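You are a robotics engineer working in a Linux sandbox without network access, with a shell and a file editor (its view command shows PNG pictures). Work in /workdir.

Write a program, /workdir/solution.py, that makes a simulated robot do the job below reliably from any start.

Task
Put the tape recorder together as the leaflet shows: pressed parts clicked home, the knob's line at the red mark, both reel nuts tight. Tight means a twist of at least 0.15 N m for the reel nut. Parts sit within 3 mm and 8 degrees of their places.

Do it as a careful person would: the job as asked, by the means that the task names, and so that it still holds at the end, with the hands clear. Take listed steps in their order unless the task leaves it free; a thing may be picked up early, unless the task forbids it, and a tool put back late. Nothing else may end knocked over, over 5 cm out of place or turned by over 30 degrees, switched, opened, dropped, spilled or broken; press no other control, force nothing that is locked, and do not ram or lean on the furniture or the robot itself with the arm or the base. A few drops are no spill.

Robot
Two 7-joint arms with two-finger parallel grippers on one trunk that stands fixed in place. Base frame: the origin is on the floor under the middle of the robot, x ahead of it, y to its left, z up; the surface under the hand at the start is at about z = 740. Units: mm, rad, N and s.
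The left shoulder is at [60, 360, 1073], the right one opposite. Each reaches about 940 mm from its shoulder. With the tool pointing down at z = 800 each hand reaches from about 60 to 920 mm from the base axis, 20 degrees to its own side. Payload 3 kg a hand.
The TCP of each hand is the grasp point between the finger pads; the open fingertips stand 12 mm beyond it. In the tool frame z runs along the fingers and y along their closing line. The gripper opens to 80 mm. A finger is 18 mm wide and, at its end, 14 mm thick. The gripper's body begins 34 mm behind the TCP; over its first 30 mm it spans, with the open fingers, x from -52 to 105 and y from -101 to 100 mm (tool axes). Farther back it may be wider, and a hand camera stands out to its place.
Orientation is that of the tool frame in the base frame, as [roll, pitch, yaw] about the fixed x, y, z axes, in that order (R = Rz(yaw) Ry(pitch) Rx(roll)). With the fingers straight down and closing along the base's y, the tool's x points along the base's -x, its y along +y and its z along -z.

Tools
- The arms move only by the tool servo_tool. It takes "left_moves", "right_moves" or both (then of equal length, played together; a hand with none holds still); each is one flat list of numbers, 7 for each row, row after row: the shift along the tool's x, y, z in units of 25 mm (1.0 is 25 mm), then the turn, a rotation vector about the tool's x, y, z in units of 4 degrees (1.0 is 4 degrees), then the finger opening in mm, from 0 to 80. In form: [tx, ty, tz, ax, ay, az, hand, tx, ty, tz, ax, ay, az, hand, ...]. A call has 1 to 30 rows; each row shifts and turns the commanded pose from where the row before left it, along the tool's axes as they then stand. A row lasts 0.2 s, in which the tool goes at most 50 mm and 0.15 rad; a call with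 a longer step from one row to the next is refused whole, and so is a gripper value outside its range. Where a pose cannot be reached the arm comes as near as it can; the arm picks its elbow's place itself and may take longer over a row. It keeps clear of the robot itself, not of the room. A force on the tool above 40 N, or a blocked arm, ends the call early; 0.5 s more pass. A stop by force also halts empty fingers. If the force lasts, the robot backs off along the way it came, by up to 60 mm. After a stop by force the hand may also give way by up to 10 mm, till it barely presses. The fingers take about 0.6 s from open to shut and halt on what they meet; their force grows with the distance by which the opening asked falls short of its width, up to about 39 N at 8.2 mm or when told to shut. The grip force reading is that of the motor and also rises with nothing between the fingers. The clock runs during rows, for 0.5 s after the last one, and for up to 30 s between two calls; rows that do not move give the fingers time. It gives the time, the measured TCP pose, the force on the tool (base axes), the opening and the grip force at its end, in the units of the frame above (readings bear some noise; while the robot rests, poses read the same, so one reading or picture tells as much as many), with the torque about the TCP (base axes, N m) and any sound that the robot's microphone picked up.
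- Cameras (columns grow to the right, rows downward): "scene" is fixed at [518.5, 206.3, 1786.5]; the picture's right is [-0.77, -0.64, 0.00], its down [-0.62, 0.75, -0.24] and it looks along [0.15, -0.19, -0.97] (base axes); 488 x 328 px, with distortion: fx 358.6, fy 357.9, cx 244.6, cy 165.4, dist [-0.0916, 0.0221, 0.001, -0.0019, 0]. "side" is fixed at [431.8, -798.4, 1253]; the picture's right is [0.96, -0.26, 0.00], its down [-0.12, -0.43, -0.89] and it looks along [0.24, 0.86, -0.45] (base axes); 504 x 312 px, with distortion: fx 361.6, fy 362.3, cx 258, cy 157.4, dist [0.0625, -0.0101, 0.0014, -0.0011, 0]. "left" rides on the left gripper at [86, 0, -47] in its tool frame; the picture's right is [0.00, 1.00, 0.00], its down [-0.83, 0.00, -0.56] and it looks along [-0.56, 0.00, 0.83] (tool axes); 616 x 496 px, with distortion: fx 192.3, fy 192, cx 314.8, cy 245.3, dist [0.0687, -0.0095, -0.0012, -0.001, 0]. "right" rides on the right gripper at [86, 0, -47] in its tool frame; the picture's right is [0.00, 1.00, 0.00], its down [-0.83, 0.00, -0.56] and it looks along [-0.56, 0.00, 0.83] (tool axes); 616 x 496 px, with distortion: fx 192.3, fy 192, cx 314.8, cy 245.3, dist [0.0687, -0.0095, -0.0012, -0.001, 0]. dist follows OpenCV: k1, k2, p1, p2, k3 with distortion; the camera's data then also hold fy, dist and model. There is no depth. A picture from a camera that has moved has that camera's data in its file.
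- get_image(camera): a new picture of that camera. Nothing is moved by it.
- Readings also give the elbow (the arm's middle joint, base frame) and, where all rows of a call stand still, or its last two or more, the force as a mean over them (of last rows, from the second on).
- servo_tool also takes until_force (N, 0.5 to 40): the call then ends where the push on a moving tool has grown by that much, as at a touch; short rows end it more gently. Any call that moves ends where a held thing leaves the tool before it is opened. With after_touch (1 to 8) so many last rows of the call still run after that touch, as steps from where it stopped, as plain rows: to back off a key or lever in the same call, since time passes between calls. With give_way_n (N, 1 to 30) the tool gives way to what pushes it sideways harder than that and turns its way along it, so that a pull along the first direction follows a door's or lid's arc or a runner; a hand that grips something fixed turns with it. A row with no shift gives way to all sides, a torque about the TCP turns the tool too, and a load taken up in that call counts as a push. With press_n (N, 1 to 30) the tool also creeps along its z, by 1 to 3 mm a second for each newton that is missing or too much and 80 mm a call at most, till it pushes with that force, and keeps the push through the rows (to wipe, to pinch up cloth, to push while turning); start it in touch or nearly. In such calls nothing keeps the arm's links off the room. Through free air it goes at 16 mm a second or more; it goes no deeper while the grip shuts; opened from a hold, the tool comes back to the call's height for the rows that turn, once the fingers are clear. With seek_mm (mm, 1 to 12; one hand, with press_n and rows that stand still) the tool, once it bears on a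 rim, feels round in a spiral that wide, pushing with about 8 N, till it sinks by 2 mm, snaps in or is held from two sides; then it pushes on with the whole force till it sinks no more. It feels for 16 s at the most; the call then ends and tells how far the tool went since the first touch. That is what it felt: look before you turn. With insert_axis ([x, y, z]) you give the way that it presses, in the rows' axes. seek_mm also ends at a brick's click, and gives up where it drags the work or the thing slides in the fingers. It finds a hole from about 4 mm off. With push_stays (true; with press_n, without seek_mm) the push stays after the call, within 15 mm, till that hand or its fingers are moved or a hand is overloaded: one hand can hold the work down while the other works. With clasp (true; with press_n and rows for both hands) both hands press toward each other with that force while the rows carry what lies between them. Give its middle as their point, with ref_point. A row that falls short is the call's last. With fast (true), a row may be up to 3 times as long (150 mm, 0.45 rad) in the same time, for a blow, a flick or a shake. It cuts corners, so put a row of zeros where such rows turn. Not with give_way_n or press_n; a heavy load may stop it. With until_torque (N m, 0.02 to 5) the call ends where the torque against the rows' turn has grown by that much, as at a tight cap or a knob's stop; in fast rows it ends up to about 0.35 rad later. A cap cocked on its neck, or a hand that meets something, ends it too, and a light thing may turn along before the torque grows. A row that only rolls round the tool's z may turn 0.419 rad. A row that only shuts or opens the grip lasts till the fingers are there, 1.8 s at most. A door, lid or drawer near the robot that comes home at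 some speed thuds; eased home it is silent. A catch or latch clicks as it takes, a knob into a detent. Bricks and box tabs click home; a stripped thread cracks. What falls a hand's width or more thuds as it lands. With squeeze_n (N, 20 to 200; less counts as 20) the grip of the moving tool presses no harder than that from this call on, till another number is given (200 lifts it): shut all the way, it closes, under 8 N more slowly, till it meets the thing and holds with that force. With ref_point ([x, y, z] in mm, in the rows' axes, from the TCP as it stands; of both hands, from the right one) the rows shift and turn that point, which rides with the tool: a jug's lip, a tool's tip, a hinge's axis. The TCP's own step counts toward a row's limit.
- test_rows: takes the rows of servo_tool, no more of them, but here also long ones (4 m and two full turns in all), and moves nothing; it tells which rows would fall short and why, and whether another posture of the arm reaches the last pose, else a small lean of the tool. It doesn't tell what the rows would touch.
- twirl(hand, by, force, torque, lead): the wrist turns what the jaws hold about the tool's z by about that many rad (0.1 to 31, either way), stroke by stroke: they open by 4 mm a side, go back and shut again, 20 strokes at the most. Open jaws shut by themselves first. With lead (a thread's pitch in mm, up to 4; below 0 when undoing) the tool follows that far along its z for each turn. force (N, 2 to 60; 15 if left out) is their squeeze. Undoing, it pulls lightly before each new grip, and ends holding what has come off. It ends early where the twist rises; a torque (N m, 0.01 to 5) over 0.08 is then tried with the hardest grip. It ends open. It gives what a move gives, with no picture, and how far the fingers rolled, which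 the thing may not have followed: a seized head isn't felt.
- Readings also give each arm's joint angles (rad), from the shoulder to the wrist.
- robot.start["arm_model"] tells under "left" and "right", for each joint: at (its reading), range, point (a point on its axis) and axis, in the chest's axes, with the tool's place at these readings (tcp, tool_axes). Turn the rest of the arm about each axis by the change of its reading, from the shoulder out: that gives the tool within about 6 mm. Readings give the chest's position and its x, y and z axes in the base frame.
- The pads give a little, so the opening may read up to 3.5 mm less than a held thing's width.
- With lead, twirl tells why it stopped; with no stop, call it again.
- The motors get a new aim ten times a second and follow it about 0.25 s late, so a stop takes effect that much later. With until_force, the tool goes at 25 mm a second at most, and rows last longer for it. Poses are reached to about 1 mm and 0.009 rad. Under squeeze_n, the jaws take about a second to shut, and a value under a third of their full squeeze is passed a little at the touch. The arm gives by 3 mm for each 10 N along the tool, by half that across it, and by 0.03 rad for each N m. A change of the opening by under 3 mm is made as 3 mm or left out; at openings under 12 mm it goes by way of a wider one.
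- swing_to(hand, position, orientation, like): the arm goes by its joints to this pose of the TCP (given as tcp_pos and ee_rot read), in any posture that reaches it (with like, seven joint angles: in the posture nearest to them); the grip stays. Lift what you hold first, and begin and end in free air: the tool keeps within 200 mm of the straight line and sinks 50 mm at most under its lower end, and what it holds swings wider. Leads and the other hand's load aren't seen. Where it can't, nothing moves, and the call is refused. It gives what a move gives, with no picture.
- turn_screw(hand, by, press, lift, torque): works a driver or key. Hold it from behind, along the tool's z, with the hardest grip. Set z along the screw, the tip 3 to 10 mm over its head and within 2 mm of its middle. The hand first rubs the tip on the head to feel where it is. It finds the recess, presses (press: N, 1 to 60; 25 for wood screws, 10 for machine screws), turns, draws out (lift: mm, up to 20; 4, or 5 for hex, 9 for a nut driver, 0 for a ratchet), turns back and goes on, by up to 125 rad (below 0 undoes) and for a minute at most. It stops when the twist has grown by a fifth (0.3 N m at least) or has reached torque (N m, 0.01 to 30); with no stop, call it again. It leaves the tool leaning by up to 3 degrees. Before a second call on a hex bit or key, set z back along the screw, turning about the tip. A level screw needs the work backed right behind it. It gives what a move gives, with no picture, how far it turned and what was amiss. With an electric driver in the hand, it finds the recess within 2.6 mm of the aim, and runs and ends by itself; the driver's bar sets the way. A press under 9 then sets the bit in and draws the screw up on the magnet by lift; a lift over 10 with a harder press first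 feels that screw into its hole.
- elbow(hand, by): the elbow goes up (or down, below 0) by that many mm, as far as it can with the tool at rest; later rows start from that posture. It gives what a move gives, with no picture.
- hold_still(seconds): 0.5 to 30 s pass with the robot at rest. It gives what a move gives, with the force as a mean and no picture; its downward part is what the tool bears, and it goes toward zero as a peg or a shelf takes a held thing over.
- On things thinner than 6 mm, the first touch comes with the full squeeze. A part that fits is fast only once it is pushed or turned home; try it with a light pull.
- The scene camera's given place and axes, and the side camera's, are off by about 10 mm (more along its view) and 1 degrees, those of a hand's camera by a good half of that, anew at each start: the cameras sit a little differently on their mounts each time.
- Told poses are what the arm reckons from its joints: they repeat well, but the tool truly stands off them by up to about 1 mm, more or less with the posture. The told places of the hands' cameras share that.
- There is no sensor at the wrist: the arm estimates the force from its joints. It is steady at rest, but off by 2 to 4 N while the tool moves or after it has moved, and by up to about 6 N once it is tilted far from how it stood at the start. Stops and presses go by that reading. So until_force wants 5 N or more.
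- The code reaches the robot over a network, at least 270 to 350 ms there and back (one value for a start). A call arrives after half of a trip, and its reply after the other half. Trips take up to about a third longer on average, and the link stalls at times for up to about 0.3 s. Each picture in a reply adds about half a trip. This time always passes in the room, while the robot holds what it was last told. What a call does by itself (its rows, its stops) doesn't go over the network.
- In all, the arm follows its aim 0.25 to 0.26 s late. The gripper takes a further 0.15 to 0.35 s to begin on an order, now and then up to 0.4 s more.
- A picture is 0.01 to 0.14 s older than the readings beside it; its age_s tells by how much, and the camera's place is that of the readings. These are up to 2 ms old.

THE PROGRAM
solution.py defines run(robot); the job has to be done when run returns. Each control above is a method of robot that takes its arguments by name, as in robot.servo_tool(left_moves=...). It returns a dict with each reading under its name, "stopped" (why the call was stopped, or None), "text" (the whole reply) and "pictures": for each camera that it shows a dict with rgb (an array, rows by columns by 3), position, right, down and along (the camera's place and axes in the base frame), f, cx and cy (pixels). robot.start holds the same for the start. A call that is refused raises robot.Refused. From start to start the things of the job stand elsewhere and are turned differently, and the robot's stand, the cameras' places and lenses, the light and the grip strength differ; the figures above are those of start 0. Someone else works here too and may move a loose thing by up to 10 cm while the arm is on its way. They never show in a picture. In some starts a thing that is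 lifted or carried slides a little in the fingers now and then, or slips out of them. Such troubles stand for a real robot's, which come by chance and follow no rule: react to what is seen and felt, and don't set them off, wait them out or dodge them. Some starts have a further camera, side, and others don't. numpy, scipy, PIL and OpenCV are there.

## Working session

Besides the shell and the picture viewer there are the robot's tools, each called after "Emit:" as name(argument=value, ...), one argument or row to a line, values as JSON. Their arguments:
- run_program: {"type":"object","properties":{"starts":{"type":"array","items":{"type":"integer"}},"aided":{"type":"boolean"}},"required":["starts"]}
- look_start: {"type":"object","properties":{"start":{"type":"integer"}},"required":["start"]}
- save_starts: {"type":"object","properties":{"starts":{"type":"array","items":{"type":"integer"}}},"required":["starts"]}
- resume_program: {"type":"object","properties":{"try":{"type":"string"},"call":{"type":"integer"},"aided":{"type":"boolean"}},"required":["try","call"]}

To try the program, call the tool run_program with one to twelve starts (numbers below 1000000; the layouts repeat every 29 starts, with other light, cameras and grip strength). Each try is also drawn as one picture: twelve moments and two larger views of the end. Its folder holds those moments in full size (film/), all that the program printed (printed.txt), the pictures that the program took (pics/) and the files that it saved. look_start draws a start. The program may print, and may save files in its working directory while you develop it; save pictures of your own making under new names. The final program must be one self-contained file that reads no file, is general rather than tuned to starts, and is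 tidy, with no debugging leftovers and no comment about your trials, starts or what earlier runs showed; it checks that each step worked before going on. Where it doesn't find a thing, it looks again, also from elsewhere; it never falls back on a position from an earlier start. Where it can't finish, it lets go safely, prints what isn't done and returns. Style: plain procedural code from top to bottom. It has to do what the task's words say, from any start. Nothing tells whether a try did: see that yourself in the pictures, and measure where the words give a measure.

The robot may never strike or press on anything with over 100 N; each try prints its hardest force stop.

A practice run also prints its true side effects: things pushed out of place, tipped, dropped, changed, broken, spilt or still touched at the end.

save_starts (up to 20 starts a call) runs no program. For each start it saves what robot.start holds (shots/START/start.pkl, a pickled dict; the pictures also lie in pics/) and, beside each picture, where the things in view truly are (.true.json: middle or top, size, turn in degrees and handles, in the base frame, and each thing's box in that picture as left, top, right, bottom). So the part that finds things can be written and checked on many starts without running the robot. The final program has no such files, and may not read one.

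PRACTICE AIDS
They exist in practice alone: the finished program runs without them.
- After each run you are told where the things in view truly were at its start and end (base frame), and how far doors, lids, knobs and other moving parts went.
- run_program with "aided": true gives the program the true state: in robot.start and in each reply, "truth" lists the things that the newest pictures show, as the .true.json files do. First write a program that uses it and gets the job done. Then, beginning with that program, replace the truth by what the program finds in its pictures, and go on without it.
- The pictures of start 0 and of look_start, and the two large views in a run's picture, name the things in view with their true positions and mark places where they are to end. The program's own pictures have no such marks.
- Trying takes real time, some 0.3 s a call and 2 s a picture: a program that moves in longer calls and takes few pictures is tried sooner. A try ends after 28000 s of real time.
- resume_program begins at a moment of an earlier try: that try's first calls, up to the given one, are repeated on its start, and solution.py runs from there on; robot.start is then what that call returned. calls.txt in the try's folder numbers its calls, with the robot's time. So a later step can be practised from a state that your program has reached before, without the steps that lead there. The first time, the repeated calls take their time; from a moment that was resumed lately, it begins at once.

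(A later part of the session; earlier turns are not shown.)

```bash
cd /workdir; cat src/c_parts.py
```

```text
# ---------------------------------------------------------------- the parts

# Hues as (log red/green, log green/blue) under white light.
HUES = (('wood', 0.18, 0.30), ('plain', 0.04, 0.02), ('brass', 0.26, 0.85), ('orange', 0.60, 0.75), ('orange', 0.60, 0.40),
        ('red', 1.05, 0.08), ('red', 0.55, 0.02), ('green', -0.46, 0.33), ('blue', -0.50, -0.56),
        ('other', -0.8, -0.1), ('other', 0.4, -0.7), ('other', 0.2, 1.45))

# Mixes of red, green and blue that fall off at a part's outline and that shadows on the table hardly change.
CONTRAST = dict(green=(-1, 1.2, 0), orange=(1, -0.7, -0.7), black=(-0.6, -0.3, 0), brass=(0.3, 0.4, -1.2),
                plain=(-0.6, 0, 0.6), red=(0.85, -1, 0), blue=(-0.7, 0, 1))

KINDS = {  # number, hue, length, width, height
    'full reel': (1, 'red', 126, 126, 11.5),
    'empty reel': (1, 'blue', 126, 126, 11.5),
    'reel platter': (2, 'black', 54, 54, 10),
    'head cover': (1, 'orange', 55, 29, 24),
    'head block': (1, 'green', 47, 12, 19),  # its top; the heads stand out 10 mm in front of that
    'pinch roller': (1, 'black', 28, 28, 14),
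    'speed knob': (1, 'black', 22, 22, 16),
    'reel nut': (2, 'plain', 26, 26, 16),
    'guide roller': (2, 'brass', 18, 18, 14),
    'roller cap': (3, 'plain', 14, 14, 11.5),
}
GLOSSY = ('head block', 'reel nut')  # their sides mirror the table, so only the top is looked for
NUT_FACE = 22.4
BLOCK_BASE = 21
HOLLOW = ('head block', 'head cover', 'speed knob', 'reel nut', 'roller cap')  # the others are alike above and below
BOXES = ('head block', 'head cover')
REELS = ('full reel', 'empty reel')
PERIOD = {'head block': 360, 'speed knob': 360, 'head cover': 180, 'full reel': 120, 'empty reel': 120}  # the others look alike all round


def hue_mask(view, hue):
    if 'hues' not in view:
        log = np.log(cv2.GaussianBlur(view['rgb'], (0, 0), 0.6) / S['white'][view['camera']])
        a, b = log[..., 0] - log[..., 1], log[..., 1] - log[..., 2]
        view['hues'] = np.argmin([(a - ha) ** 2 + (b - hb) ** 2 for _, ha, hb in HUES], 0).astype(np.uint8)
        view['dark'] = -log[..., 1]
    return view['dark'] if hue == 'dark' else np.float32([name == hue for name, _, _ in HUES])[view['hues']]


def behind_deck(view, points):
    place = camera_pose(view)[0]
    hidden = np.zeros(points.shape[:-1], bool)
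    for z in (DECK_Z - 40, DECK_Z - 20, DECK_Z - 1):
        share = (z - points[..., 2:]) / (place[2] - points[..., 2:])
        through = points[..., :2] + share * (place[:2] - points[..., :2])
        hidden |= (share[..., 0] > 0) & (np.abs(to_deck(S['deck'], through)) < CASE).all(-1)
    return hidden


def survey_maps(views, cells, heights, hues):
    """Per cell and hue, how surely an upright piece of that hue spans the given heights there; nearer views count more."""
    maps = {name: np.zeros(cells.shape[:-1], np.float32) for name in (*hues, 'weight')}
    for view in views:
        points = [at_height(cells, z) for z in heights]
        pixels = [project(view, p) for p in points]
        weight = in_sight(view, points[0]) * in_sight(view, points[-1]) * ~behind_deck(view, points[0])
        weight = weight * (250 / np.linalg.norm(points[0] - view['told'], axis=-1)) ** 4
        for hue in hues:
            maps[hue] += weight * np.min([sample(hue_mask(view, hue), p) for p in pixels], 0)
        maps['weight'] += weight
    return {name: m if name == 'weight' else m / (maps['weight'] + 1e-6) for name, m in maps.items()}


def mean_over(image, mask):
    return cv2.filter2D(image, -1, (mask / mask.sum()).astype(np.float32))


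def match_kind(kind, views, cells, floor):
    """Score (0 to 1) and heading of an upright part of this kind at each cell."""
    _, hue, length, width, height = KINDS[kind]
    step = cells[1, 0, 0] - cells[0, 0, 0]
    length = NUT_FACE if kind == 'reel nut' else length
    heights = [floor + height] if kind in ('roller cap', *GLOSSY, *REELS) else [floor + 1, floor + height]
    maps = survey_maps(views, cells, heights, {hue, 'dark', 'wood', 'plain', 'brass'})
    span = step * np.ceil((length * 0.6 + 10) / step)
    local = grid((-span, -span), (span, span), step)
    radius, sector = np.linalg.norm(local, axis=-1), bearing(local.T).T // 45 % 8
    best, headings = np.zeros(cells.shape[:2], np.float32), np.zeros(cells.shape[:2])
    for angle in np.arange(0, 180, 7.5) if kind in BOXES else [0]:
        out = np.max(np.abs(turned(local, -angle)) - [length / 2, width / 2], -1) if kind in BOXES else radius - length / 2
        inside, border = out < -1.5, (out > 1.5) & (out < 7)
        if kind in REELS:
            inside &= (radius > 55) | (radius < 20)
        if kind == 'pinch roller':
            inside &= radius > 7.5
        darker = mean_over(maps['dark'], inside) - np.sort([mean_over(maps['dark'], border & (sector == k)) for k in range(8)], 0)[5]
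        if hue == 'black':
            hub = np.minimum(3 * mean_over(maps['brass'], radius < 6.5), 1)
            score = np.clip(darker / 0.7, 0, 1) * np.minimum(0.3 + 2 * mean_over(maps['plain'], inside), 1)
            score *= 0.4 + 0.6 * (hub if kind == 'pinch roller' else 1 - hub)
        elif hue == 'plain' and floor > TABLE_Z:  # on the grey plate only the round edge shows
            edges = [mean_over(maps['dark'], (sector == k) & (out < -0.5) & (out > -4))
                     - mean_over(maps['dark'], (sector == k) & (out > 0.5) & (out < 4)) for k in range(8)]
            score = np.tanh(np.sort(np.abs(edges), 0)[1] / 0.1) * mean_over(maps[hue], inside)
        else:
            score = mean_over(maps[hue], inside) * (1 - mean_over(maps[hue], border)) ** 2
            score *= darker < 0.3 if hue == 'plain' else 1.2 if kind in BOXES else 1
        if kind == 'head block':
            score *= np.minimum(0.4 + 4 * mean_over(maps['plain'], border & (np.abs(turned(local, -angle)[..., 0]) < 20)), 1)
        score *= (0.5 + 0.5 * mean_over(maps['wood'], border)) * (maps['weight'] > 0.01)
        headings[score > best] = angle
        best = np.maximum(best, score)
    return best, headings


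def leaned(points, kind, lean):
    """Points of an upright part after it has tipped about its own x axis; at +90 its top points to -y."""
    _, _, _, width, height = KINDS[kind]
    width = BLOCK_BASE if kind == 'head block' else width
    turn = Rotation.from_euler('x', lean, degrees=True)
    return turn.apply(points - np.array([0, 0, height / 2])) + [0, 0, (width if lean % 180 else height) / 2]


def hull_points(kind, lean):
    """Corner points of a part that stands at the origin; an upright block's heads are on its -y side."""
    _, _, length, width, height = KINDS[kind]
    if kind in BOXES:
        rim = grid((-1, -1), (1, 1), 2).reshape(-1, 2) * [length / 2, (BLOCK_BASE if kind == 'head block' and lean else width) / 2]
    else:
        rim = heading(np.arange(0, 360, 10)).T * length / 2
    if kind == 'reel nut' and not lean:
        return np.concatenate([at_height(rim * NUT_FACE / length, height), at_height(rim * 0.95, height - 3.4)])
    points = leaned(np.concatenate([at_height(rim, z) for z in (0, height)]), kind, lean)
    return points[points[:, 2] > 10] if kind in GLOSSY and (kind in BOXES or lean == 180) else points


def placed(points, pose, floor):
    return at_height(pose[:2] + turned(points[:, :2], pose[2]), floor + points[:, 2])


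def pixels_per_mm(view, point):
    place, axes = camera_pose(view)
    return view['K'][0, 0] / max((point - place) @ axes[2], 50)


def outline_edges(view, points, pose, floor, hue, reach):
    """Along a part's outline in a view: its own points, the nearest edges' pixels, their normals per mm and their strengths."""
    pixels = project(view, placed(points, pose, floor))
    if in_sight(view, placed(points, pose, floor)).mean() < 0.3 or pixels.min() < -200:
        return None
    corners = cv2.convexHull(pixels.astype(np.float32), returnPoints=False)[:, 0]
    corners = np.r_[corners, corners[0]]
    run = np.r_[0, np.cumsum(np.linalg.norm(np.diff(pixels[corners], axis=0), axis=1))]
    along = np.linspace(0, run[-1], 72, endpoint=False)
    own = np.stack([np.interp(along, run, points[corners, i]) for i in range(3)], 1)
    world = placed(own, pose, floor)
    here = project(view, world)
    normal = (np.roll(here, -1, 0) - np.roll(here, 1, 0))[:, ::-1] * [1, -1]
    normal /= np.linalg.norm(normal, axis=1)[:, None] * np.sign(((here - here.mean(0)) * normal).sum())
    zoom = np.clip(0.8 * pixels_per_mm(view, world.mean(0)), 1, 2)
    steps = np.arange(-reach - 2, reach + 2.1, 0.25)
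    rgb = sample(view['rgb'], here[:, None] + zoom * steps[:, None] * normal[:, None]) / S['white'][view['camera']]
    if hue is None:
        change = np.log(rgb[:, :-8] / rgb[:, 8:])
        fall = 0.6 * np.hypot(change[..., 1], 2 * (change[..., 2] - change[..., 0]))
    else:
        profile = rgb @ CONTRAST[hue] / (rgb[..., 1] if hue == 'plain' else np.percentile(rgb[:, -1, 1], 70))
        fall = profile[:, :-8] - profile[:, 8:]
    peak = (fall * np.exp(-(steps[4:-4] / (1.5 * reach)) ** 2))[:, 4:-4].argmax(1) + 4
    before, top, after = (fall[np.arange(len(peak)), peak + k] for k in (-3, 0, 3))
    offset = steps[peak + 4] + np.clip(0.375 * (before - after) / np.minimum(before - 2 * top + after, -1e-6), -1, 1)
    strength = np.clip(top / 0.06 - 0.3, 0, 1) * (top > before) * (top > after)
    seen = in_sight(view, world) & ~behind_deck(view, world + [0, 0, 2])
    edges = own, here + zoom * offset[:, None] * normal, normal / zoom, strength
    return [e[seen] for e in edges] if seen.sum() > 20 else None


def fit_outline(kind, views, pose, floor, reaches=(5, 3, 2), lean=0, face=None):
    """Moves a pose till the part's outline lies on the edges in the views; also gives the share of the outline that does."""
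    points, hue = (hull_points(kind, lean), KINDS[kind][1]) if face is None else (face, None)
    views = sorted(views, key=lambda v: np.linalg.norm(v['told'] - [*pose[:2], floor]))
    for reach in reaches:
        edges = [(v, *e) for v in views if (e := outline_edges(v, points, pose, floor, hue, reach))][:4]
        if not edges:
            return pose.copy(), 0.0
        views, strength = [e[0] for e in edges], np.concatenate([e[4] for e in edges])

        def misses(x):
            # x[3] is the width by which blur seems to swell or shrink the outline
            return np.concatenate([((project(v, placed(own, x, floor)) - at) * normal).sum(1) + x[3] for v, own, at, normal, _ in edges])

        start = np.r_[pose, 0]
        stiffness = [0.05, 0.05, 0.02 if kind in BOXES or lean % 180 else 10, 1.5]
        x = least_squares(lambda x: np.r_[misses(x) * strength, (x - start) * stiffness], start, loss='cauchy', f_scale=reach / 4).x
        pose = x[:3]
    return pose, float(np.mean(strength * (np.abs(misses(x * [1, 1, 1, 0.5])) < 1.2)))


def spoke_heading(kind, views, centre, floor):
    cells = centre + np.arange(40, 50)[:, None, None] * heading(np.arange(360)).T
    maps = survey_maps(views, cells, [floor + 1, floor + KINDS[kind][4]], {KINDS[kind][1]})
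    values, seen = maps[KINDS[kind][1]].mean(0), (maps['weight'] > 0.01).all(0)
    folded = (values * seen).reshape(3, 120).sum(0) / np.maximum(seen.reshape(3, 120).sum(0), 1)
    return np.degrees(np.angle(folded @ np.exp(3j * np.radians(np.arange(120))))) / 3


def line_heading(views, centre, floor):
    """The heading of the pale line on the knob's top: the bar that matches it best, wherever it may start."""
    z = floor + KINDS['speed knob'][4]
    views = [v for v in views if in_sight(v, at_height(centre, z))]
    view = min(views, key=lambda v: np.linalg.norm(v['told'] - at_height(centre, z)))

    def contrast(angles, shifts):
        bar = grid((2, -2.2), (8.5, 2.2), 0.55)[:, [0, 4, 8]]
        spots = np.array([[centre + turned(bar + [0, shift], angle) for shift in shifts] for angle in angles])
        shade = sample(hue_mask(view, 'dark'), project(view, at_height(spots, z)))
        return (np.exp(-shade) @ [-0.5, 1, -0.5]).mean(-1)

    rough = np.arange(0, 360, 5)[contrast(np.arange(0, 360, 5), [0]).argmax()]
    angles, shifts = rough + np.arange(-20, 20.1, 0.5), np.arange(-1.5, 1.6, 0.1)
    scores = contrast(angles, shifts)
    return angles[(scores / scores.max() - (shifts / 10) ** 2).max(1).argmax()]


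def read_heading(kind, views, pose, floor):
    """The heading of a reel's spoke, of the knob's line, or of the block's length with its heads on the right."""
    if kind in REELS:
        return spoke_heading(kind, views, pose[:2], floor)
    if kind == 'speed knob':
        return line_heading(views, pose[:2], floor)
    if kind == 'head block':
        spots = pose[:2] + turned(grid((-20, -10), (20, 10), 2)[:, [0, -1]], pose[2])
        maps = survey_maps(views, spots, [floor + KINDS[kind][4] - 3], {'plain', 'dark'})
        chrome = maps['plain'].mean(0) + 3 * maps['dark'].std(0)
        return pose[2] + (180 if chrome[1] > chrome[0] else 0)
    return pose[2]


def likely_places(kind, views, low, high, others, floor, number):
    """Where a part of this kind shows best within a rectangle and clear of the others, as (score, rough pose)."""
    _, _, length, width, _ = KINDS[kind]
    cells = grid(np.asarray(low) - length / 2 - 8, np.asarray(high) + length / 2 + 8, 2.0)
    score, headings = match_kind(kind, views, cells, floor)
    score *= ((cells >= low) & (cells <= high)).all(-1) & ((deck_gap(S['deck'], cells) < 0) == (floor > TABLE_Z))
    for other in others:
        if other['floor'] + KINDS[other['kind']][4] > floor + 1:
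            score[np.linalg.norm(cells - other['pose'][:2], axis=-1) < (width + KINDS[other['kind']][3]) / 2 - 4] = 0
    places = []
    while len(places) < number and score.max() > 0.1:
        at = np.unravel_index(score.argmax(), score.shape)
        places.append((float(score[at]), np.r_[cells[at], headings[at]]))
        score[np.linalg.norm(cells - cells[at], axis=-1) < max(width, 0.6 * length) * 0.9] = 0
    return places


def fit_upright(kind, views, pose, floor):
    pose, support = fit_outline(kind, views, np.r_[pose[:2], read_heading(kind, views, pose, floor)], floor)
    return np.r_[pose[:2], read_heading(kind, views, pose, floor)], support


def find_kind(kind, views, low, high, others, number=1):
    """The likeliest upright parts of a kind on the table, best first, as (score, pose)."""
    found = []
    for score, rough in likely_places(kind, views, low, high, others, TABLE_Z, number + 2):
        pose, support = fit_upright(kind, views, rough, TABLE_Z)
        found.append((np.sqrt(score * support), pose))
    return sorted(found, key=lambda f: -f[0])[:number]


def underside_shows(kind, views, pose, floor, lean):
    """Whether the views show the dark hollow or holes of a part's underside where this stance would have them."""
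    ring = heading(np.arange(0, 360, 20)).T
    if kind == 'head cover':
        rim = grid((-20, -13.5), (20, 13.5), 4.5)[:, [0, -1]].reshape(-1, 2)
        hole = rim * 0.7
    elif kind == 'head block':
        hole, rim = (np.concatenate([r * ring + [x, 0] for x in (-16, 16)]) for r in (1.2, 5))
    else:
        hole, rim = (share * KINDS[kind][2] * ring for share in (0.11, 0.36))
    shades = [[sample(hue_mask(view, 'dark'), project(view, placed(leaned(at_height(xy, 0), kind, lean), pose, floor)))
               for xy in (hole, rim)] for view in views]
    depths = [np.percentile(inner - outer, 70) for inner, outer in shades]
    note('underside', kind, lean, np.round(depths, 2))
    return np.mean(depths) > 0.17


def read_ribs(views, centre, floor):
    """How clearly (0 to 1) the views show the ribs of a nut that lies on its side, and the heading across them."""
    cells, moment = at_height(grid(centre - 4, centre + 4, 0.5), floor + 24.5), 0
    for view in views:
        along_x, along_y = np.gradient(sample(hue_mask(view, 'dark'), project(view, cells)), 0.5)
        moment += np.mean((along_x + 1j * along_y) ** 2) / len(views)
    return min(np.sqrt(abs(moment)) / 0.15, 1), np.degrees(np.angle(moment)) / 2


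def read_stances(kind, views, rough, floor):
    """The ways in which a part that may have fallen could stand, as (support, pose, lean); 90 stands for either side."""
    _, hue, length, _, height = KINDS[kind]
    score, rough = (likely_places(kind, views, rough[:2] - 12, rough[:2] + 12, [], floor, 1) + [(0, rough)])[0]
    if hue == 'plain':
        faces = [at_height(heading(np.arange(0, 360, 10)).T * width / 2, height) for width in (min(NUT_FACE, length), length)]
        upright, inverted = (fit_outline(kind, views, rough, floor, (6, 4, 2), face=face) for face in faces)
    else:
        upright, inverted = fit_upright(kind, views, rough, floor), fit_outline(kind, views, rough, floor, lean=180)
    stances = [(upright[1], upright[0], 0)]
    if kind in HOLLOW:
        stances.append((inverted[1] + (0.2 if underside_shows(kind, views, inverted[0], floor, 180) else -0.2), inverted[0], 180))
    if kind == 'reel nut':
        ribs, angle = read_ribs(views, rough[:2], floor)
        stances.append((ribs * score, np.r_[fit_outline(kind, views, np.r_[rough[:2], angle], floor, lean=90)[0][:2], angle], 90))
    elif length < 3 * height:
        fits = [fit_outline(kind, views, np.r_[rough[:2], angle], floor, (7, 4, 2), 90)
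                for angle in ([rough[2]] if kind in BOXES else range(0, 180, 30))]
        stances += [(support, pose, 90) for pose, support in fits]
    note('stances', kind, [(round(s, 2), l) for s, _, l in stances])
    return stances
```

```bash
cd /workdir; cat src/d_move.py src/e_plan.py
```

```text
# ---------------------------------------------------------------- the arms
# A hand's attitude is a yaw (0: camera towards the robot) and a pitch about the closing line (above 0: camera lower).

SHOULDER = {hand: np.array([60.0, 360.0 * SIDE[hand], 1073.0]) for hand in HANDS}
TRAVEL_Z = 885.0


def tool_axes(yaw, pitch):
    return Rotation.from_euler('ZY', [yaw, -pitch], degrees=True).as_matrix() * [-1, 1, -1]


def middle_yaw(hand, xy):
    """The yaw at which the wrist is in the middle of its range."""
    return bearing(np.asarray(xy)[:2] - SHOULDER[hand][:2]) - 45 * SIDE[hand]


def spare_reach(hand, place, axes):
    along = axes[:, 2]
    wrist = place - 207 * along - SHOULDER[hand]
    return 712 - np.hypot(np.linalg.norm(np.cross(wrist, along)) - 88, wrist @ along)


def tcp(hand):
    return tool_pose(hand, S['now'])[0]


def grip_width(hand):
    return S['now'][hand + '_grip_width']


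def correct_aim(hand, share):
    """Rows add to the commanded pose, which can't be read: the pose reckoned for it is drawn towards the measured one."""
    aim, (place, axes) = S['aim'][hand], tool_pose(hand, S['now'])
    turn = Rotation.from_matrix(aim['axes'].T @ axes).as_rotvec()
    if np.linalg.norm(place - aim['place']) > 1.5 or np.linalg.norm(turn) > 0.015:
        share = 1.0
    aim['place'] = aim['place'] + share * (place - aim['place'])
    aim['axes'] = aim['axes'] @ Rotation.from_rotvec(share * turn).as_matrix()
    if share == 1:
        aim['yaw'] = wrap(bearing(axes[:, 1]) - 90, middle_yaw(hand, place))
        aim['pitch'] = np.degrees(np.arcsin(-axes[2, 0]))


def begin(robot):
    S.update(robot=robot, now=robot.start, aim={}, mount={}, white={}, decks={}, parts=[], held=None)
    for hand in HANDS:
        place, axes = tool_pose(hand, robot.start)
        S['aim'][hand] = dict(place=place, axes=axes, grip=80.0)
        S['mount'][hand] = np.zeros(6)
        correct_aim(hand, 1)


def rows_to(hand, place, yaw=None, pitch=None, grip=None, step=45.0, count=1):
    """Rows from the hand's aim to a new one."""
    old = S['aim'][hand]
    new = dict(place=np.array(place, float), yaw=old['yaw'] if yaw is None else yaw,
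               pitch=old['pitch'] if pitch is None else pitch, grip=old['grip'] if grip is None else float(grip))
    turn = np.hypot(new['yaw'] - old['yaw'], new['pitch'] - old['pitch'])
    turn += np.degrees(Rotation.from_matrix(old['axes'].T @ tool_axes(old['yaw'], old['pitch'])).magnitude())
    count = max(count, int(np.ceil(max(np.linalg.norm(new['place'] - old['place']) / step, turn / 7.5))))
    slant = Rotation.from_matrix(tool_axes(old['yaw'], old['pitch']).T @ old['axes']).as_rotvec()
    rows, last, last_axes = [], old['place'], old['axes']
    for share in np.arange(1, count + 1) / count:
        place, yaw, pitch = (old[key] + share * (new[key] - old[key]) for key in ('place', 'yaw', 'pitch'))
        axes = tool_axes(yaw, pitch) @ Rotation.from_rotvec((1 - share) * slant).as_matrix()
        rows.append([*((place - last) @ last_axes / 25), *(Rotation.from_matrix(last_axes.T @ axes).as_rotvec(degrees=True) / 4), new['grip']])
        last, last_axes = place, axes
    S['aim'][hand] = dict(new, axes=last_axes)
    return rows


def still_rows(hand, count=1):
    return [[0] * 6 + [S['aim'][hand]['grip']]] * count


def play(rows, **options):
    """Plays each hand's rows; tells whether all of them were gone through."""
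    count = max(len(r) for r in rows.values())
    rows = {hand: r + still_rows(hand, count - len(r)) for hand, r in rows.items()}
    for first in range(0, count, 30):
        moves = {hand + '_moves': [float(v) for row in r[first:first + 30] for v in row] for hand, r in rows.items()}
        S['now'] = S['robot'].servo_tool(**moves, **options)
        trace(rows, options)
        if S['now']['stopped'] or 'out of reach' in S['now']['text']:
            for hand in rows if 'until_force' in options else HANDS:
                correct_aim(hand, 1)
            return False
    return True


def go(hand, place, yaw=None, pitch=None, grip=None, step=45.0, **options):
    return play({hand: rows_to(hand, place, yaw, pitch, grip, step)}, **options)


def within_reach(hand, place, yaw, pitch, spare):
    place = np.array(place, float)
    while spare_reach(hand, place, tool_axes(yaw, pitch)) < spare:
        place[:2] += 0.005 * (SHOULDER[hand][:2] - place[:2])
    return place


def way_across(hand, place, yaw, pitch, height):
    """The poses from the hand's aim to a new one at some height: straight on, or bent inwards where the arm is too short."""
    aim = S['aim'][hand]
    ends = np.array([[*aim['place'][:2], max(aim['place'][2], height), aim['yaw'], aim['pitch']], [*place[:2], max(place[2], height), yaw, pitch]])
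    line = [(pose[:3], *pose[3:]) for pose in np.linspace(*ends, 17)[1:]]
    bent = [(within_reach(hand, *pose, 2), *pose[1:]) for pose in line[:-1]]
    return line[-1:] if all(np.array_equal(a[0], b[0]) for a, b in zip(line, bent)) else bent + line[-1:]


def travel_rows(hand, place, yaw, pitch, grip=None, height=TRAVEL_Z, step=45.0):
    """Up to the given height, across, and down to the place."""
    start, rows = S['aim'][hand]['place'], []
    if start[2] < height - 1:
        rows += rows_to(hand, at_height(start[:2], height), step=step * 0.6) + still_rows(hand)
    for pose in way_across(hand, place, yaw, pitch, height):
        rows += rows_to(hand, *pose, grip, step)
    if place[2] < height - 1:
        rows += still_rows(hand) + rows_to(hand, place, step=step * 0.5)
    return rows + still_rows(hand)


def travel(hand, place, yaw, pitch=0, grip=None, height=TRAVEL_Z, step=45.0):
    """Moves one hand through free air, after the other one has made room; tells whether it arrived."""
    other = HANDS[hand == 'left']
    if np.linalg.norm(S['aim'][other]['place'] - rest_place(other)) > 30:
        rest(other)
    arrived = play({hand: travel_rows(hand, place, yaw, pitch, grip, height, step)})
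    correct_aim(hand, 0.3)
    return arrived


def travel_both(goals, grip=None):
    """Moves both hands at once, after one that reaches over to the other's side has come back."""
    middle = np.mean([goal[0][1] for goal in goals.values()])
    for hand in HANDS:
        if SIDE[hand] * (S['aim'][hand]['place'][1] - middle) < 50:
            rest(hand)
    arrived = play({hand: travel_rows(hand, *goal, grip) for hand, goal in goals.items()})
    for hand in HANDS:
        correct_aim(hand, 0.3)
    return arrived


def rest_place(hand):
    return np.array([470.0, 400.0 * SIDE[hand], 990.0])


def rest(hand):
    for height in (TRAVEL_Z + 15, TRAVEL_Z + 70):
        if play({hand: travel_rows(hand, rest_place(hand), 0, 0, height=height)}):
            correct_aim(hand, 0.3)
            return
    raise RuntimeError(f'the {hand} arm could not be drawn back')


def settle(hand, xy):
    """Takes out most of what friction in the joints leaves between the tool and its place."""
    for _ in range(2):
        miss = xy - tcp(hand)[:2]
        if np.linalg.norm(miss) > 0.4:
            go(hand, S['aim'][hand]['place'] + at_height(0.8 * miss, 0))


def set_grip(hand, opening):
    S['aim'][hand]['grip'] = float(opening)
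    play({hand: still_rows(hand)})
    return grip_width(hand)


def lower(hand, z, force=8, step=4.0):
    """Goes straight down; tells whether it got there without a touch."""
    xy = S['aim'][hand]['place'][:2]
    free = go(hand, at_height(xy, z), step=step, until_force=force)
    S['aim'][hand]['place'][:2] = xy
    return free


def press(hand, force, **options):
    """Pushes straight down with this force till the hand sinks no further; tells whether something clicked."""
    for _ in range(4):
        aside = np.array(S['now'][hand + '_force'][:2])  # the arm strains sideways under a push, which would jam the part
        relief = rows_to(hand, S['aim'][hand]['place'] + at_height(0.15 * aside * (np.linalg.norm(aside) > 5 and not options), 0))
        play({hand: relief + still_rows(hand, 4)}, press_n=force, **options)
        correct_aim(hand, 1)
        if options or 'snap' in S['now']['text'] or S['now'][hand + '_force'][2] > force - 2.5:
            break
    return 'snap' in S['now']['text']


def ease_off(hand):
    """Takes back the push that the arm's give keeps up after pressing."""
    for _ in range(4):
        push = S['now'][hand + '_force'][2]
        if push < 3.5:
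            break
        go(hand, S['aim'][hand]['place'] + [0, 0, 0.45 * push], step=5)
    correct_aim(hand, 1)


def look(hand):
    return make_view(hand, S['robot'].get_image(camera=hand)['pictures'][hand], S['now'])


# ---------------------------------------------------------------- room for the hand

GRIP_RISE = 13.7  # the TCP's height over the surface that a part is taken from
REEL_GRIP = 59.0  # the radius at which a reel is taken by its rim


def map_room(views):
    """Finds the bare table, its front edge, and points of everything on it that is neither the deck nor a part."""
    step = 5.0
    cells = grid((420, S['deck'][1] - 560), (1060, S['deck'][1] + 560), step)
    levels = TABLE_Z + np.array([0, 10, 25, 40, 55, 70, 85])
    open_air = np.zeros((len(levels), *cells.shape[:2]))
    for view in views:
        ground = (hue_mask(view, 'wood') + hue_mask(view, 'plain')) * (hue_mask(view, 'dark') < 0.8)
        for level, z in enumerate(levels):
            points = at_height(cells, z)
            open_air[level] += in_sight(view, points) * (sample(ground, project(view, points)) > 0.9)
    known = deck_gap(S['deck'], cells) < 25
    for part in S['parts']:
        known |= np.linalg.norm(cells - part['pose'][:2], axis=-1) < KINDS[part['kind']][2] / 2 + 14
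    maps = survey_maps(views, cells, [TABLE_Z], {'wood', 'dark'})
    darkness = np.median(maps['dark'][:, np.abs(cells[0, :, 1] - S['deck'][1]) < 330], 1)
    S['edge'] = cells[np.argmax((darkness[:-2] - darkness[2:])[:60]) + 1, 0, 0]
    on_table = cells[..., 0] > S['edge']
    bare = (maps['wood'] > 0.6) & (maps['dark'] < 1.0) & (open_air[0] >= 2) & ndimage.binary_opening(maps['weight'] > 0.02, iterations=3)
    solid = np.cumprod(open_air == 0, 0).astype(bool) & ~known & on_table
    solid &= ndimage.uniform_filter(solid[0].astype(float), 5) > 0.13
    skin = solid & ~ndimage.binary_erosion(solid)
    S['room'] = np.concatenate([at_height(cells[mask], z + 10) for mask, z in zip(skin, levels)])
    S['spots'] = at_height(cells, ndimage.distance_transform_edt((bare | known) & on_table) * step).reshape(-1, 3)


def deck_gap(deck, xy):
    return np.max(np.abs(to_deck(deck, xy)) - CASE, -1)


def deck_points(deck):
    uv = grid(-CASE, CASE, 5).reshape(-1, 2)
    wall = uv[np.max(np.abs(uv) - CASE, 1) > -1]
    points = [at_height(uv, DECK_Z)] + [at_height(wall, z) for z in np.arange(TABLE_Z + 12, DECK_Z, 15)]
    for places, height in ((SPINDLES, 32), (GUIDE_POSTS + (PINCH_POST,), 22), ((CAPSTAN,), 15), ((KNOB_SHAFT,), 12), (BRASS_PINS, 9)):
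        points += [at_height(np.add(place, 3.5 * heading(np.arange(0, 360, 60)).T), DECK_Z + height) for place in places]
    points = np.concatenate(points)
    return at_height(from_deck(deck, points[:, :2]), points[:, 2])


def part_points(part):
    _, _, length, width, height = KINDS[part['kind']]
    front = 10 if part['kind'] == 'head block' else 0
    if part['lean'] % 180:
        top, height = grid((-length / 2, -height / 2), (length / 2, height / 2), height / 4).reshape(-1, 2), width + front
    elif part['kind'] in BOXES:
        top = grid((-length / 2, -width / 2 - front), (length / 2, width / 2), width / 6).reshape(-1, 2) * [1, heading(part['lean'])[0]]
    else:
        top = np.concatenate([r * heading(np.arange(0, 360, 230 / r)).T for r in np.arange(length / 2, 1, -6)])
    return placed(at_height(top, height), part['pose'], part['floor'])


def obstacles(near, skip=(), decks=None):
    """Points of all that stands within the hand's span of a place."""
    points = [S['room']] + [deck_points(deck) for deck in decks or [S['deck']]]
    points = np.concatenate(points + [part_points(p) for p in S['parts'] if not any(p is s for s in skip)])
    return points[np.linalg.norm(points[:, :2] - near[:2], axis=1) < 190]


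def clearance(points, place, axes, opening):
    """The least distance from points to the fingers, the gripper's body, its motor and its camera."""
    x, y, z = ((points - place) @ axes).T
    y, gap = np.abs(y), opening / 2
    boxes = ((-9, 9, gap, gap + 14, 12), (-10, 10, gap, gap + 36, -13), (-21, 21, -1, 101, -34), (-52, 0, -20, 20, -42), (0, 112, -28, 28, -41))
    return min(np.max([x0 - x, x - x1, y0 - y, y - y1, z - z1], 0).min(initial=50) for x0, x1, y0, y1, z1 in boxes)


def grip_rise(pitch):
    return GRIP_RISE + 12 * (np.cos(np.radians(pitch)) - 1) + 9 * np.sin(np.radians(abs(pitch)))


def rate_pose(hand, points, place, yaw, pitch, opening):
    """The yaw within the wrist's range, the clearance and the merit of a hand pose; None if the arm can't take it."""
    twist = wrap(yaw - middle_yaw(hand, place))
    axes = tool_axes(yaw, pitch)
    reach = spare_reach(hand, place, axes)
    if abs(twist) > 148 or reach < 0:
        return None
    room = clearance(points, place, axes, opening)
    merit = min(room, 10) + 0.1 * min(room, 30) + 0.1 * min(reach, 25) - abs(twist) / 100 - abs(pitch) / 8
    merit -= max(-40 - SIDE[hand] * place[1], 0) / 40
    return middle_yaw(hand, place) + twist, room, merit


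def holds(part, purpose):
    """Ways to hold a part to 'mount', 'tip' or 'move' it: the hand's yaw less the part's heading, the TCP in the part's frame,
    the width, the opening, and the angle by which the fingers will turn the part as they shut."""
    kind, lean, middle = part['kind'], part['lean'], np.zeros(2)
    _, _, length, width, height = KINDS[kind]
    if kind in REELS:
        return [(window + flip, REEL_GRIP * heading(window), 8.5, 15, 0) for centre in (60, 180, 300)
                for window in (centre - 20, centre, centre + 20) for flip in (-90, 90)]
    if kind not in BOXES and lean % 180 == 0:
        return [(turn, middle, length - 1, length + 11, 0) for turn in range(0, 360, 10)]
    skews = (0, -15, 15, -30, 30) if purpose == 'move' else (0,)
    ways = [(turn, middle, length, length + 12 + 0.2 * abs(skew), skew) for turn in (-90, 90) for skew in ((0,) if kind in BOXES else skews)]
    if purpose == 'move' or purpose == 'mount' and kind == 'head cover':
        if lean % 180:
            width = height
        elif kind == 'head block':
            width, middle = BLOCK_BASE, np.array([0, 0 if lean else -4.5])
        ways += [(turn, middle, width, width + 12 + 0.01 * length * abs(skew), skew) for turn in (0, 180) for skew in skews]
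    return ways


def rate_holds(hand, part, pose, floor, points, purpose, pitch=0):
    """Each way to hold a part with this pose, as a hand pose with its rating, or None."""
    rated = []
    for turn, offset, width, opening, skew in holds(part, purpose):
        place = at_height(pose[:2] + turned(offset, pose[2]), floor + grip_rise(pitch))
        rating = rate_pose(hand, points, place, pose[2] + turn + skew, pitch, opening)
        failures = sum(h == hand and abs(wrap(yaw - pose[2] - turn)) < 35 for h, yaw in part.get('failed', ()))
        rated.append(rating and dict(hand=hand, place=place, yaw=rating[0], pitch=pitch, room=rating[1], turn=turn, offset=offset,
                                     merit=rating[2] - abs(skew) / 4 - 4 * failures, width=width, opening=opening, skew=skew))
    return rated


def site_headings(part, site):
    """The headings that a part may end with at its site."""
    return S['deck'][2] + site['turn'] + np.arange(0, 360, PERIOD.get(part['kind'], 30))


def plan_mount(part, site, hands=HANDS, decks=None):
    """The best upright hold with which one hand can take a part and put it on its site, or None."""
    deck = decks[-1] if decks else S['deck']
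    xy = from_deck(deck, site['uv'])
    here, there = obstacles(part['pose'], [part], decks), obstacles(xy, [part] + site.get('over', []), [deck])
    there = there[np.linalg.norm(there[:, :2] - xy, axis=1) > KINDS[part['kind']][3] / 2]
    best = None
    for hand in hands:
        takes = rate_holds(hand, part, part['pose'], part['floor'], here, 'mount')
        if not any(take and take['room'] > 1.5 for take in takes):
            continue
        for angle in site_headings(part, site) + deck[2] - S['deck'][2]:
            for take, put in zip(takes, rate_holds(hand, part, np.r_[xy, angle], site['seat'], there, 'mount')):
                if take and put and min(take['room'], put['room']) > 1.5:
                    merit = take['merit'] + put['merit'] - abs(take['yaw'] - put['yaw']) / 100
                    if best is None or merit > best['merit']:
                        best = dict(take, merit=merit, end=xy, end_yaw=put['yaw'], end_pitch=0, end_heading=angle)
    return best


def best_take(part, hands=HANDS, decks=None):
    points = obstacles(part['pose'], [part], decks)
    takes = [t for hand in hands for t in rate_holds(hand, part, part['pose'], part['floor'], points, 'move') if t]
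    return max(takes, key=lambda t: t['merit'], default=None)


def free_spots(part, decks, radius):
    """Places on the table with this much room all round, the nearest first."""
    others = [p for p in S['parts'] if p is not part and p['floor'] == TABLE_Z]
    spots = S['spots'][S['spots'][:, 2] > radius + 9]
    gap = np.min([deck_gap(deck, spots[:, :2]) - max(radius + 12, 56) for deck in decks], 0)
    for other in others:
        gap = np.minimum(gap, np.linalg.norm(spots[:, :2] - other['pose'][:2], axis=1) - radius - KINDS[other['kind']][2] / 2 - 8)
    spots = spots[(gap > 0) & (spots[:, 0] > S['edge'] + radius + 12), :2]
    spots = spots[np.argsort(np.linalg.norm(spots - part['pose'][:2], axis=1) + 4 * np.maximum(S['edge'] + 55 - spots[:, 0], 0))]
    return spots[np.sort(np.unique(spots // 10, axis=0, return_index=True)[1])]


def plan_righting(part, decks):
    """A hold for a fallen part, and a spot where the hand sets it down pitched so far over that it tips a quarter turn on."""
    here, either_way = obstacles(part['pose'], [part]), part['lean'] == 180 or part['kind'] not in HOLLOW
    for pitch, end_pitch in ((18, -45), (-45, 18), (-30, 18), (0, -45), (0, 18)):
        takes = [t for hand in HANDS for t in rate_holds(hand, part, part['pose'], part['floor'], here, 'tip', pitch)
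                 if t and t['room'] > 1.5 and (either_way or t['turn'] * part['lean'] * (pitch - end_pitch) > 0)]
        if not takes:
            continue
        take = max(takes, key=lambda t: t['merit'])
        for margin in (14, 4):
            for xy in free_spots(part, decks, KINDS[part['kind']][2] / 2 + margin):
                points, place = obstacles(xy, [part]), at_height(xy, TABLE_Z + grip_rise(end_pitch))
                puts = [r for yaw in range(0, 360, 20) if (r := rate_pose(take['hand'], points, place, yaw, end_pitch, take['opening']))]
                puts = [put for put in puts if put[1] > margin]
                if puts and xy[0] > S['edge'] + 45:
                    return dict(take, end=xy, end_yaw=max(puts, key=lambda put: put[2])[0], end_pitch=end_pitch)
    return None


def plan_shift(part, site, decks):
    """A hold and a free spot on the table from which the part can be mounted or righted without barring the way to another one."""
    here, spots = obstacles(part['pose'], [part]), free_spots(part, decks, KINDS[part['kind']][2] / 2)
    for pitch in (0, 15, -30, -45):
        takes = [[t for t in rate_holds(hand, part, part['pose'], part['floor'], here, 'move', pitch) if t and t['room'] > 1.5] for hand in HANDS]
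        takes = sorted([max(ts, key=lambda t: t['merit']) for ts in takes if ts], key=lambda t: -t['merit'])
        for margin in (7, 4.5, 2.5):
            for xy in spots:
                if plan := plan_spot(part, site, xy, [t for t in takes if t['room'] > min(margin, takes[0]['room'] - 1)], decks, margin):
                    return plan
    return None


def plan_spot(part, site, xy, takes, decks, margin):
    points = None
    for take in takes:
        hand, pitch, options = take['hand'], take['pitch'], []
        if np.linalg.norm(xy - SHOULDER[hand][:2]) > 850:
            continue
        points = obstacles(xy, [part], decks) if points is None else points
        for angle in np.arange(0, 360, 10) - take['turn']:
            place = at_height(xy + turned(take['offset'], angle), TABLE_Z + grip_rise(pitch))
            rating = rate_pose(hand, points, place, angle + take['turn'], pitch, take['opening'])
            if rating and rating[1] > margin:
                options.append((rating[2] - abs(rating[0] - take['yaw']) / 100, angle, rating[0]))
        for _, angle, yaw in sorted(options, reverse=True)[:3 if part['kind'] in BOXES + REELS or part['lean'] else 1]:
            before = dict(part)
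            near = [p for p in S['parts'] if p is not part and p['floor'] == TABLE_Z and np.linalg.norm(p['pose'][:2] - xy) < 110]
            rooms = [(best_take(p, decks=decks) or {}).get('room', -99) for p in near]
            part.update(pose=np.r_[xy, angle], floor=TABLE_Z)
            later = plan_righting(part, decks) if part['lean'] else plan_mount(part, site, decks=decks)
            fine = later and later['room'] > margin and all(
                (best_take(p, decks=decks) or {}).get('room', -99) >= min(margin, room - 0.5) for p, room in zip(near, rooms))
            part.update(before)
            if fine:
                return dict(take, end=xy, end_yaw=yaw, end_pitch=pitch)
    return None


def carry_height(part, hold, place, yaw, pitch):
    """The height at which the hand and the part it holds pass over all that stands along the way to a place."""
    corners = [tcp(hold['hand'])] + [pose[0] for pose in way_across(hold['hand'], place, yaw, pitch, TABLE_Z + 40)]
    way = np.concatenate([np.linspace(a, b, 2 + int(np.linalg.norm(b - a) / 10)) for a, b in zip(corners, corners[1:])])
    points = np.concatenate([obstacles(spot, [part]) for spot in [*way[::12], place]])
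    aside = cKDTree(way[:, :2]).query(points[:, :2])[0]
    span = np.linalg.norm(hold['offset']) + max(KINDS[part['kind']][2] / 2, hold['width'] / 2 + 36) + 10
    tilted = hold['pitch'] or pitch
    return max(points[aside < span, 2].max(initial=TABLE_Z + 10) + (34 if tilted else 28),
               points[aside < 130, 2].max(initial=TABLE_Z) + (25 if tilted else -20))
```

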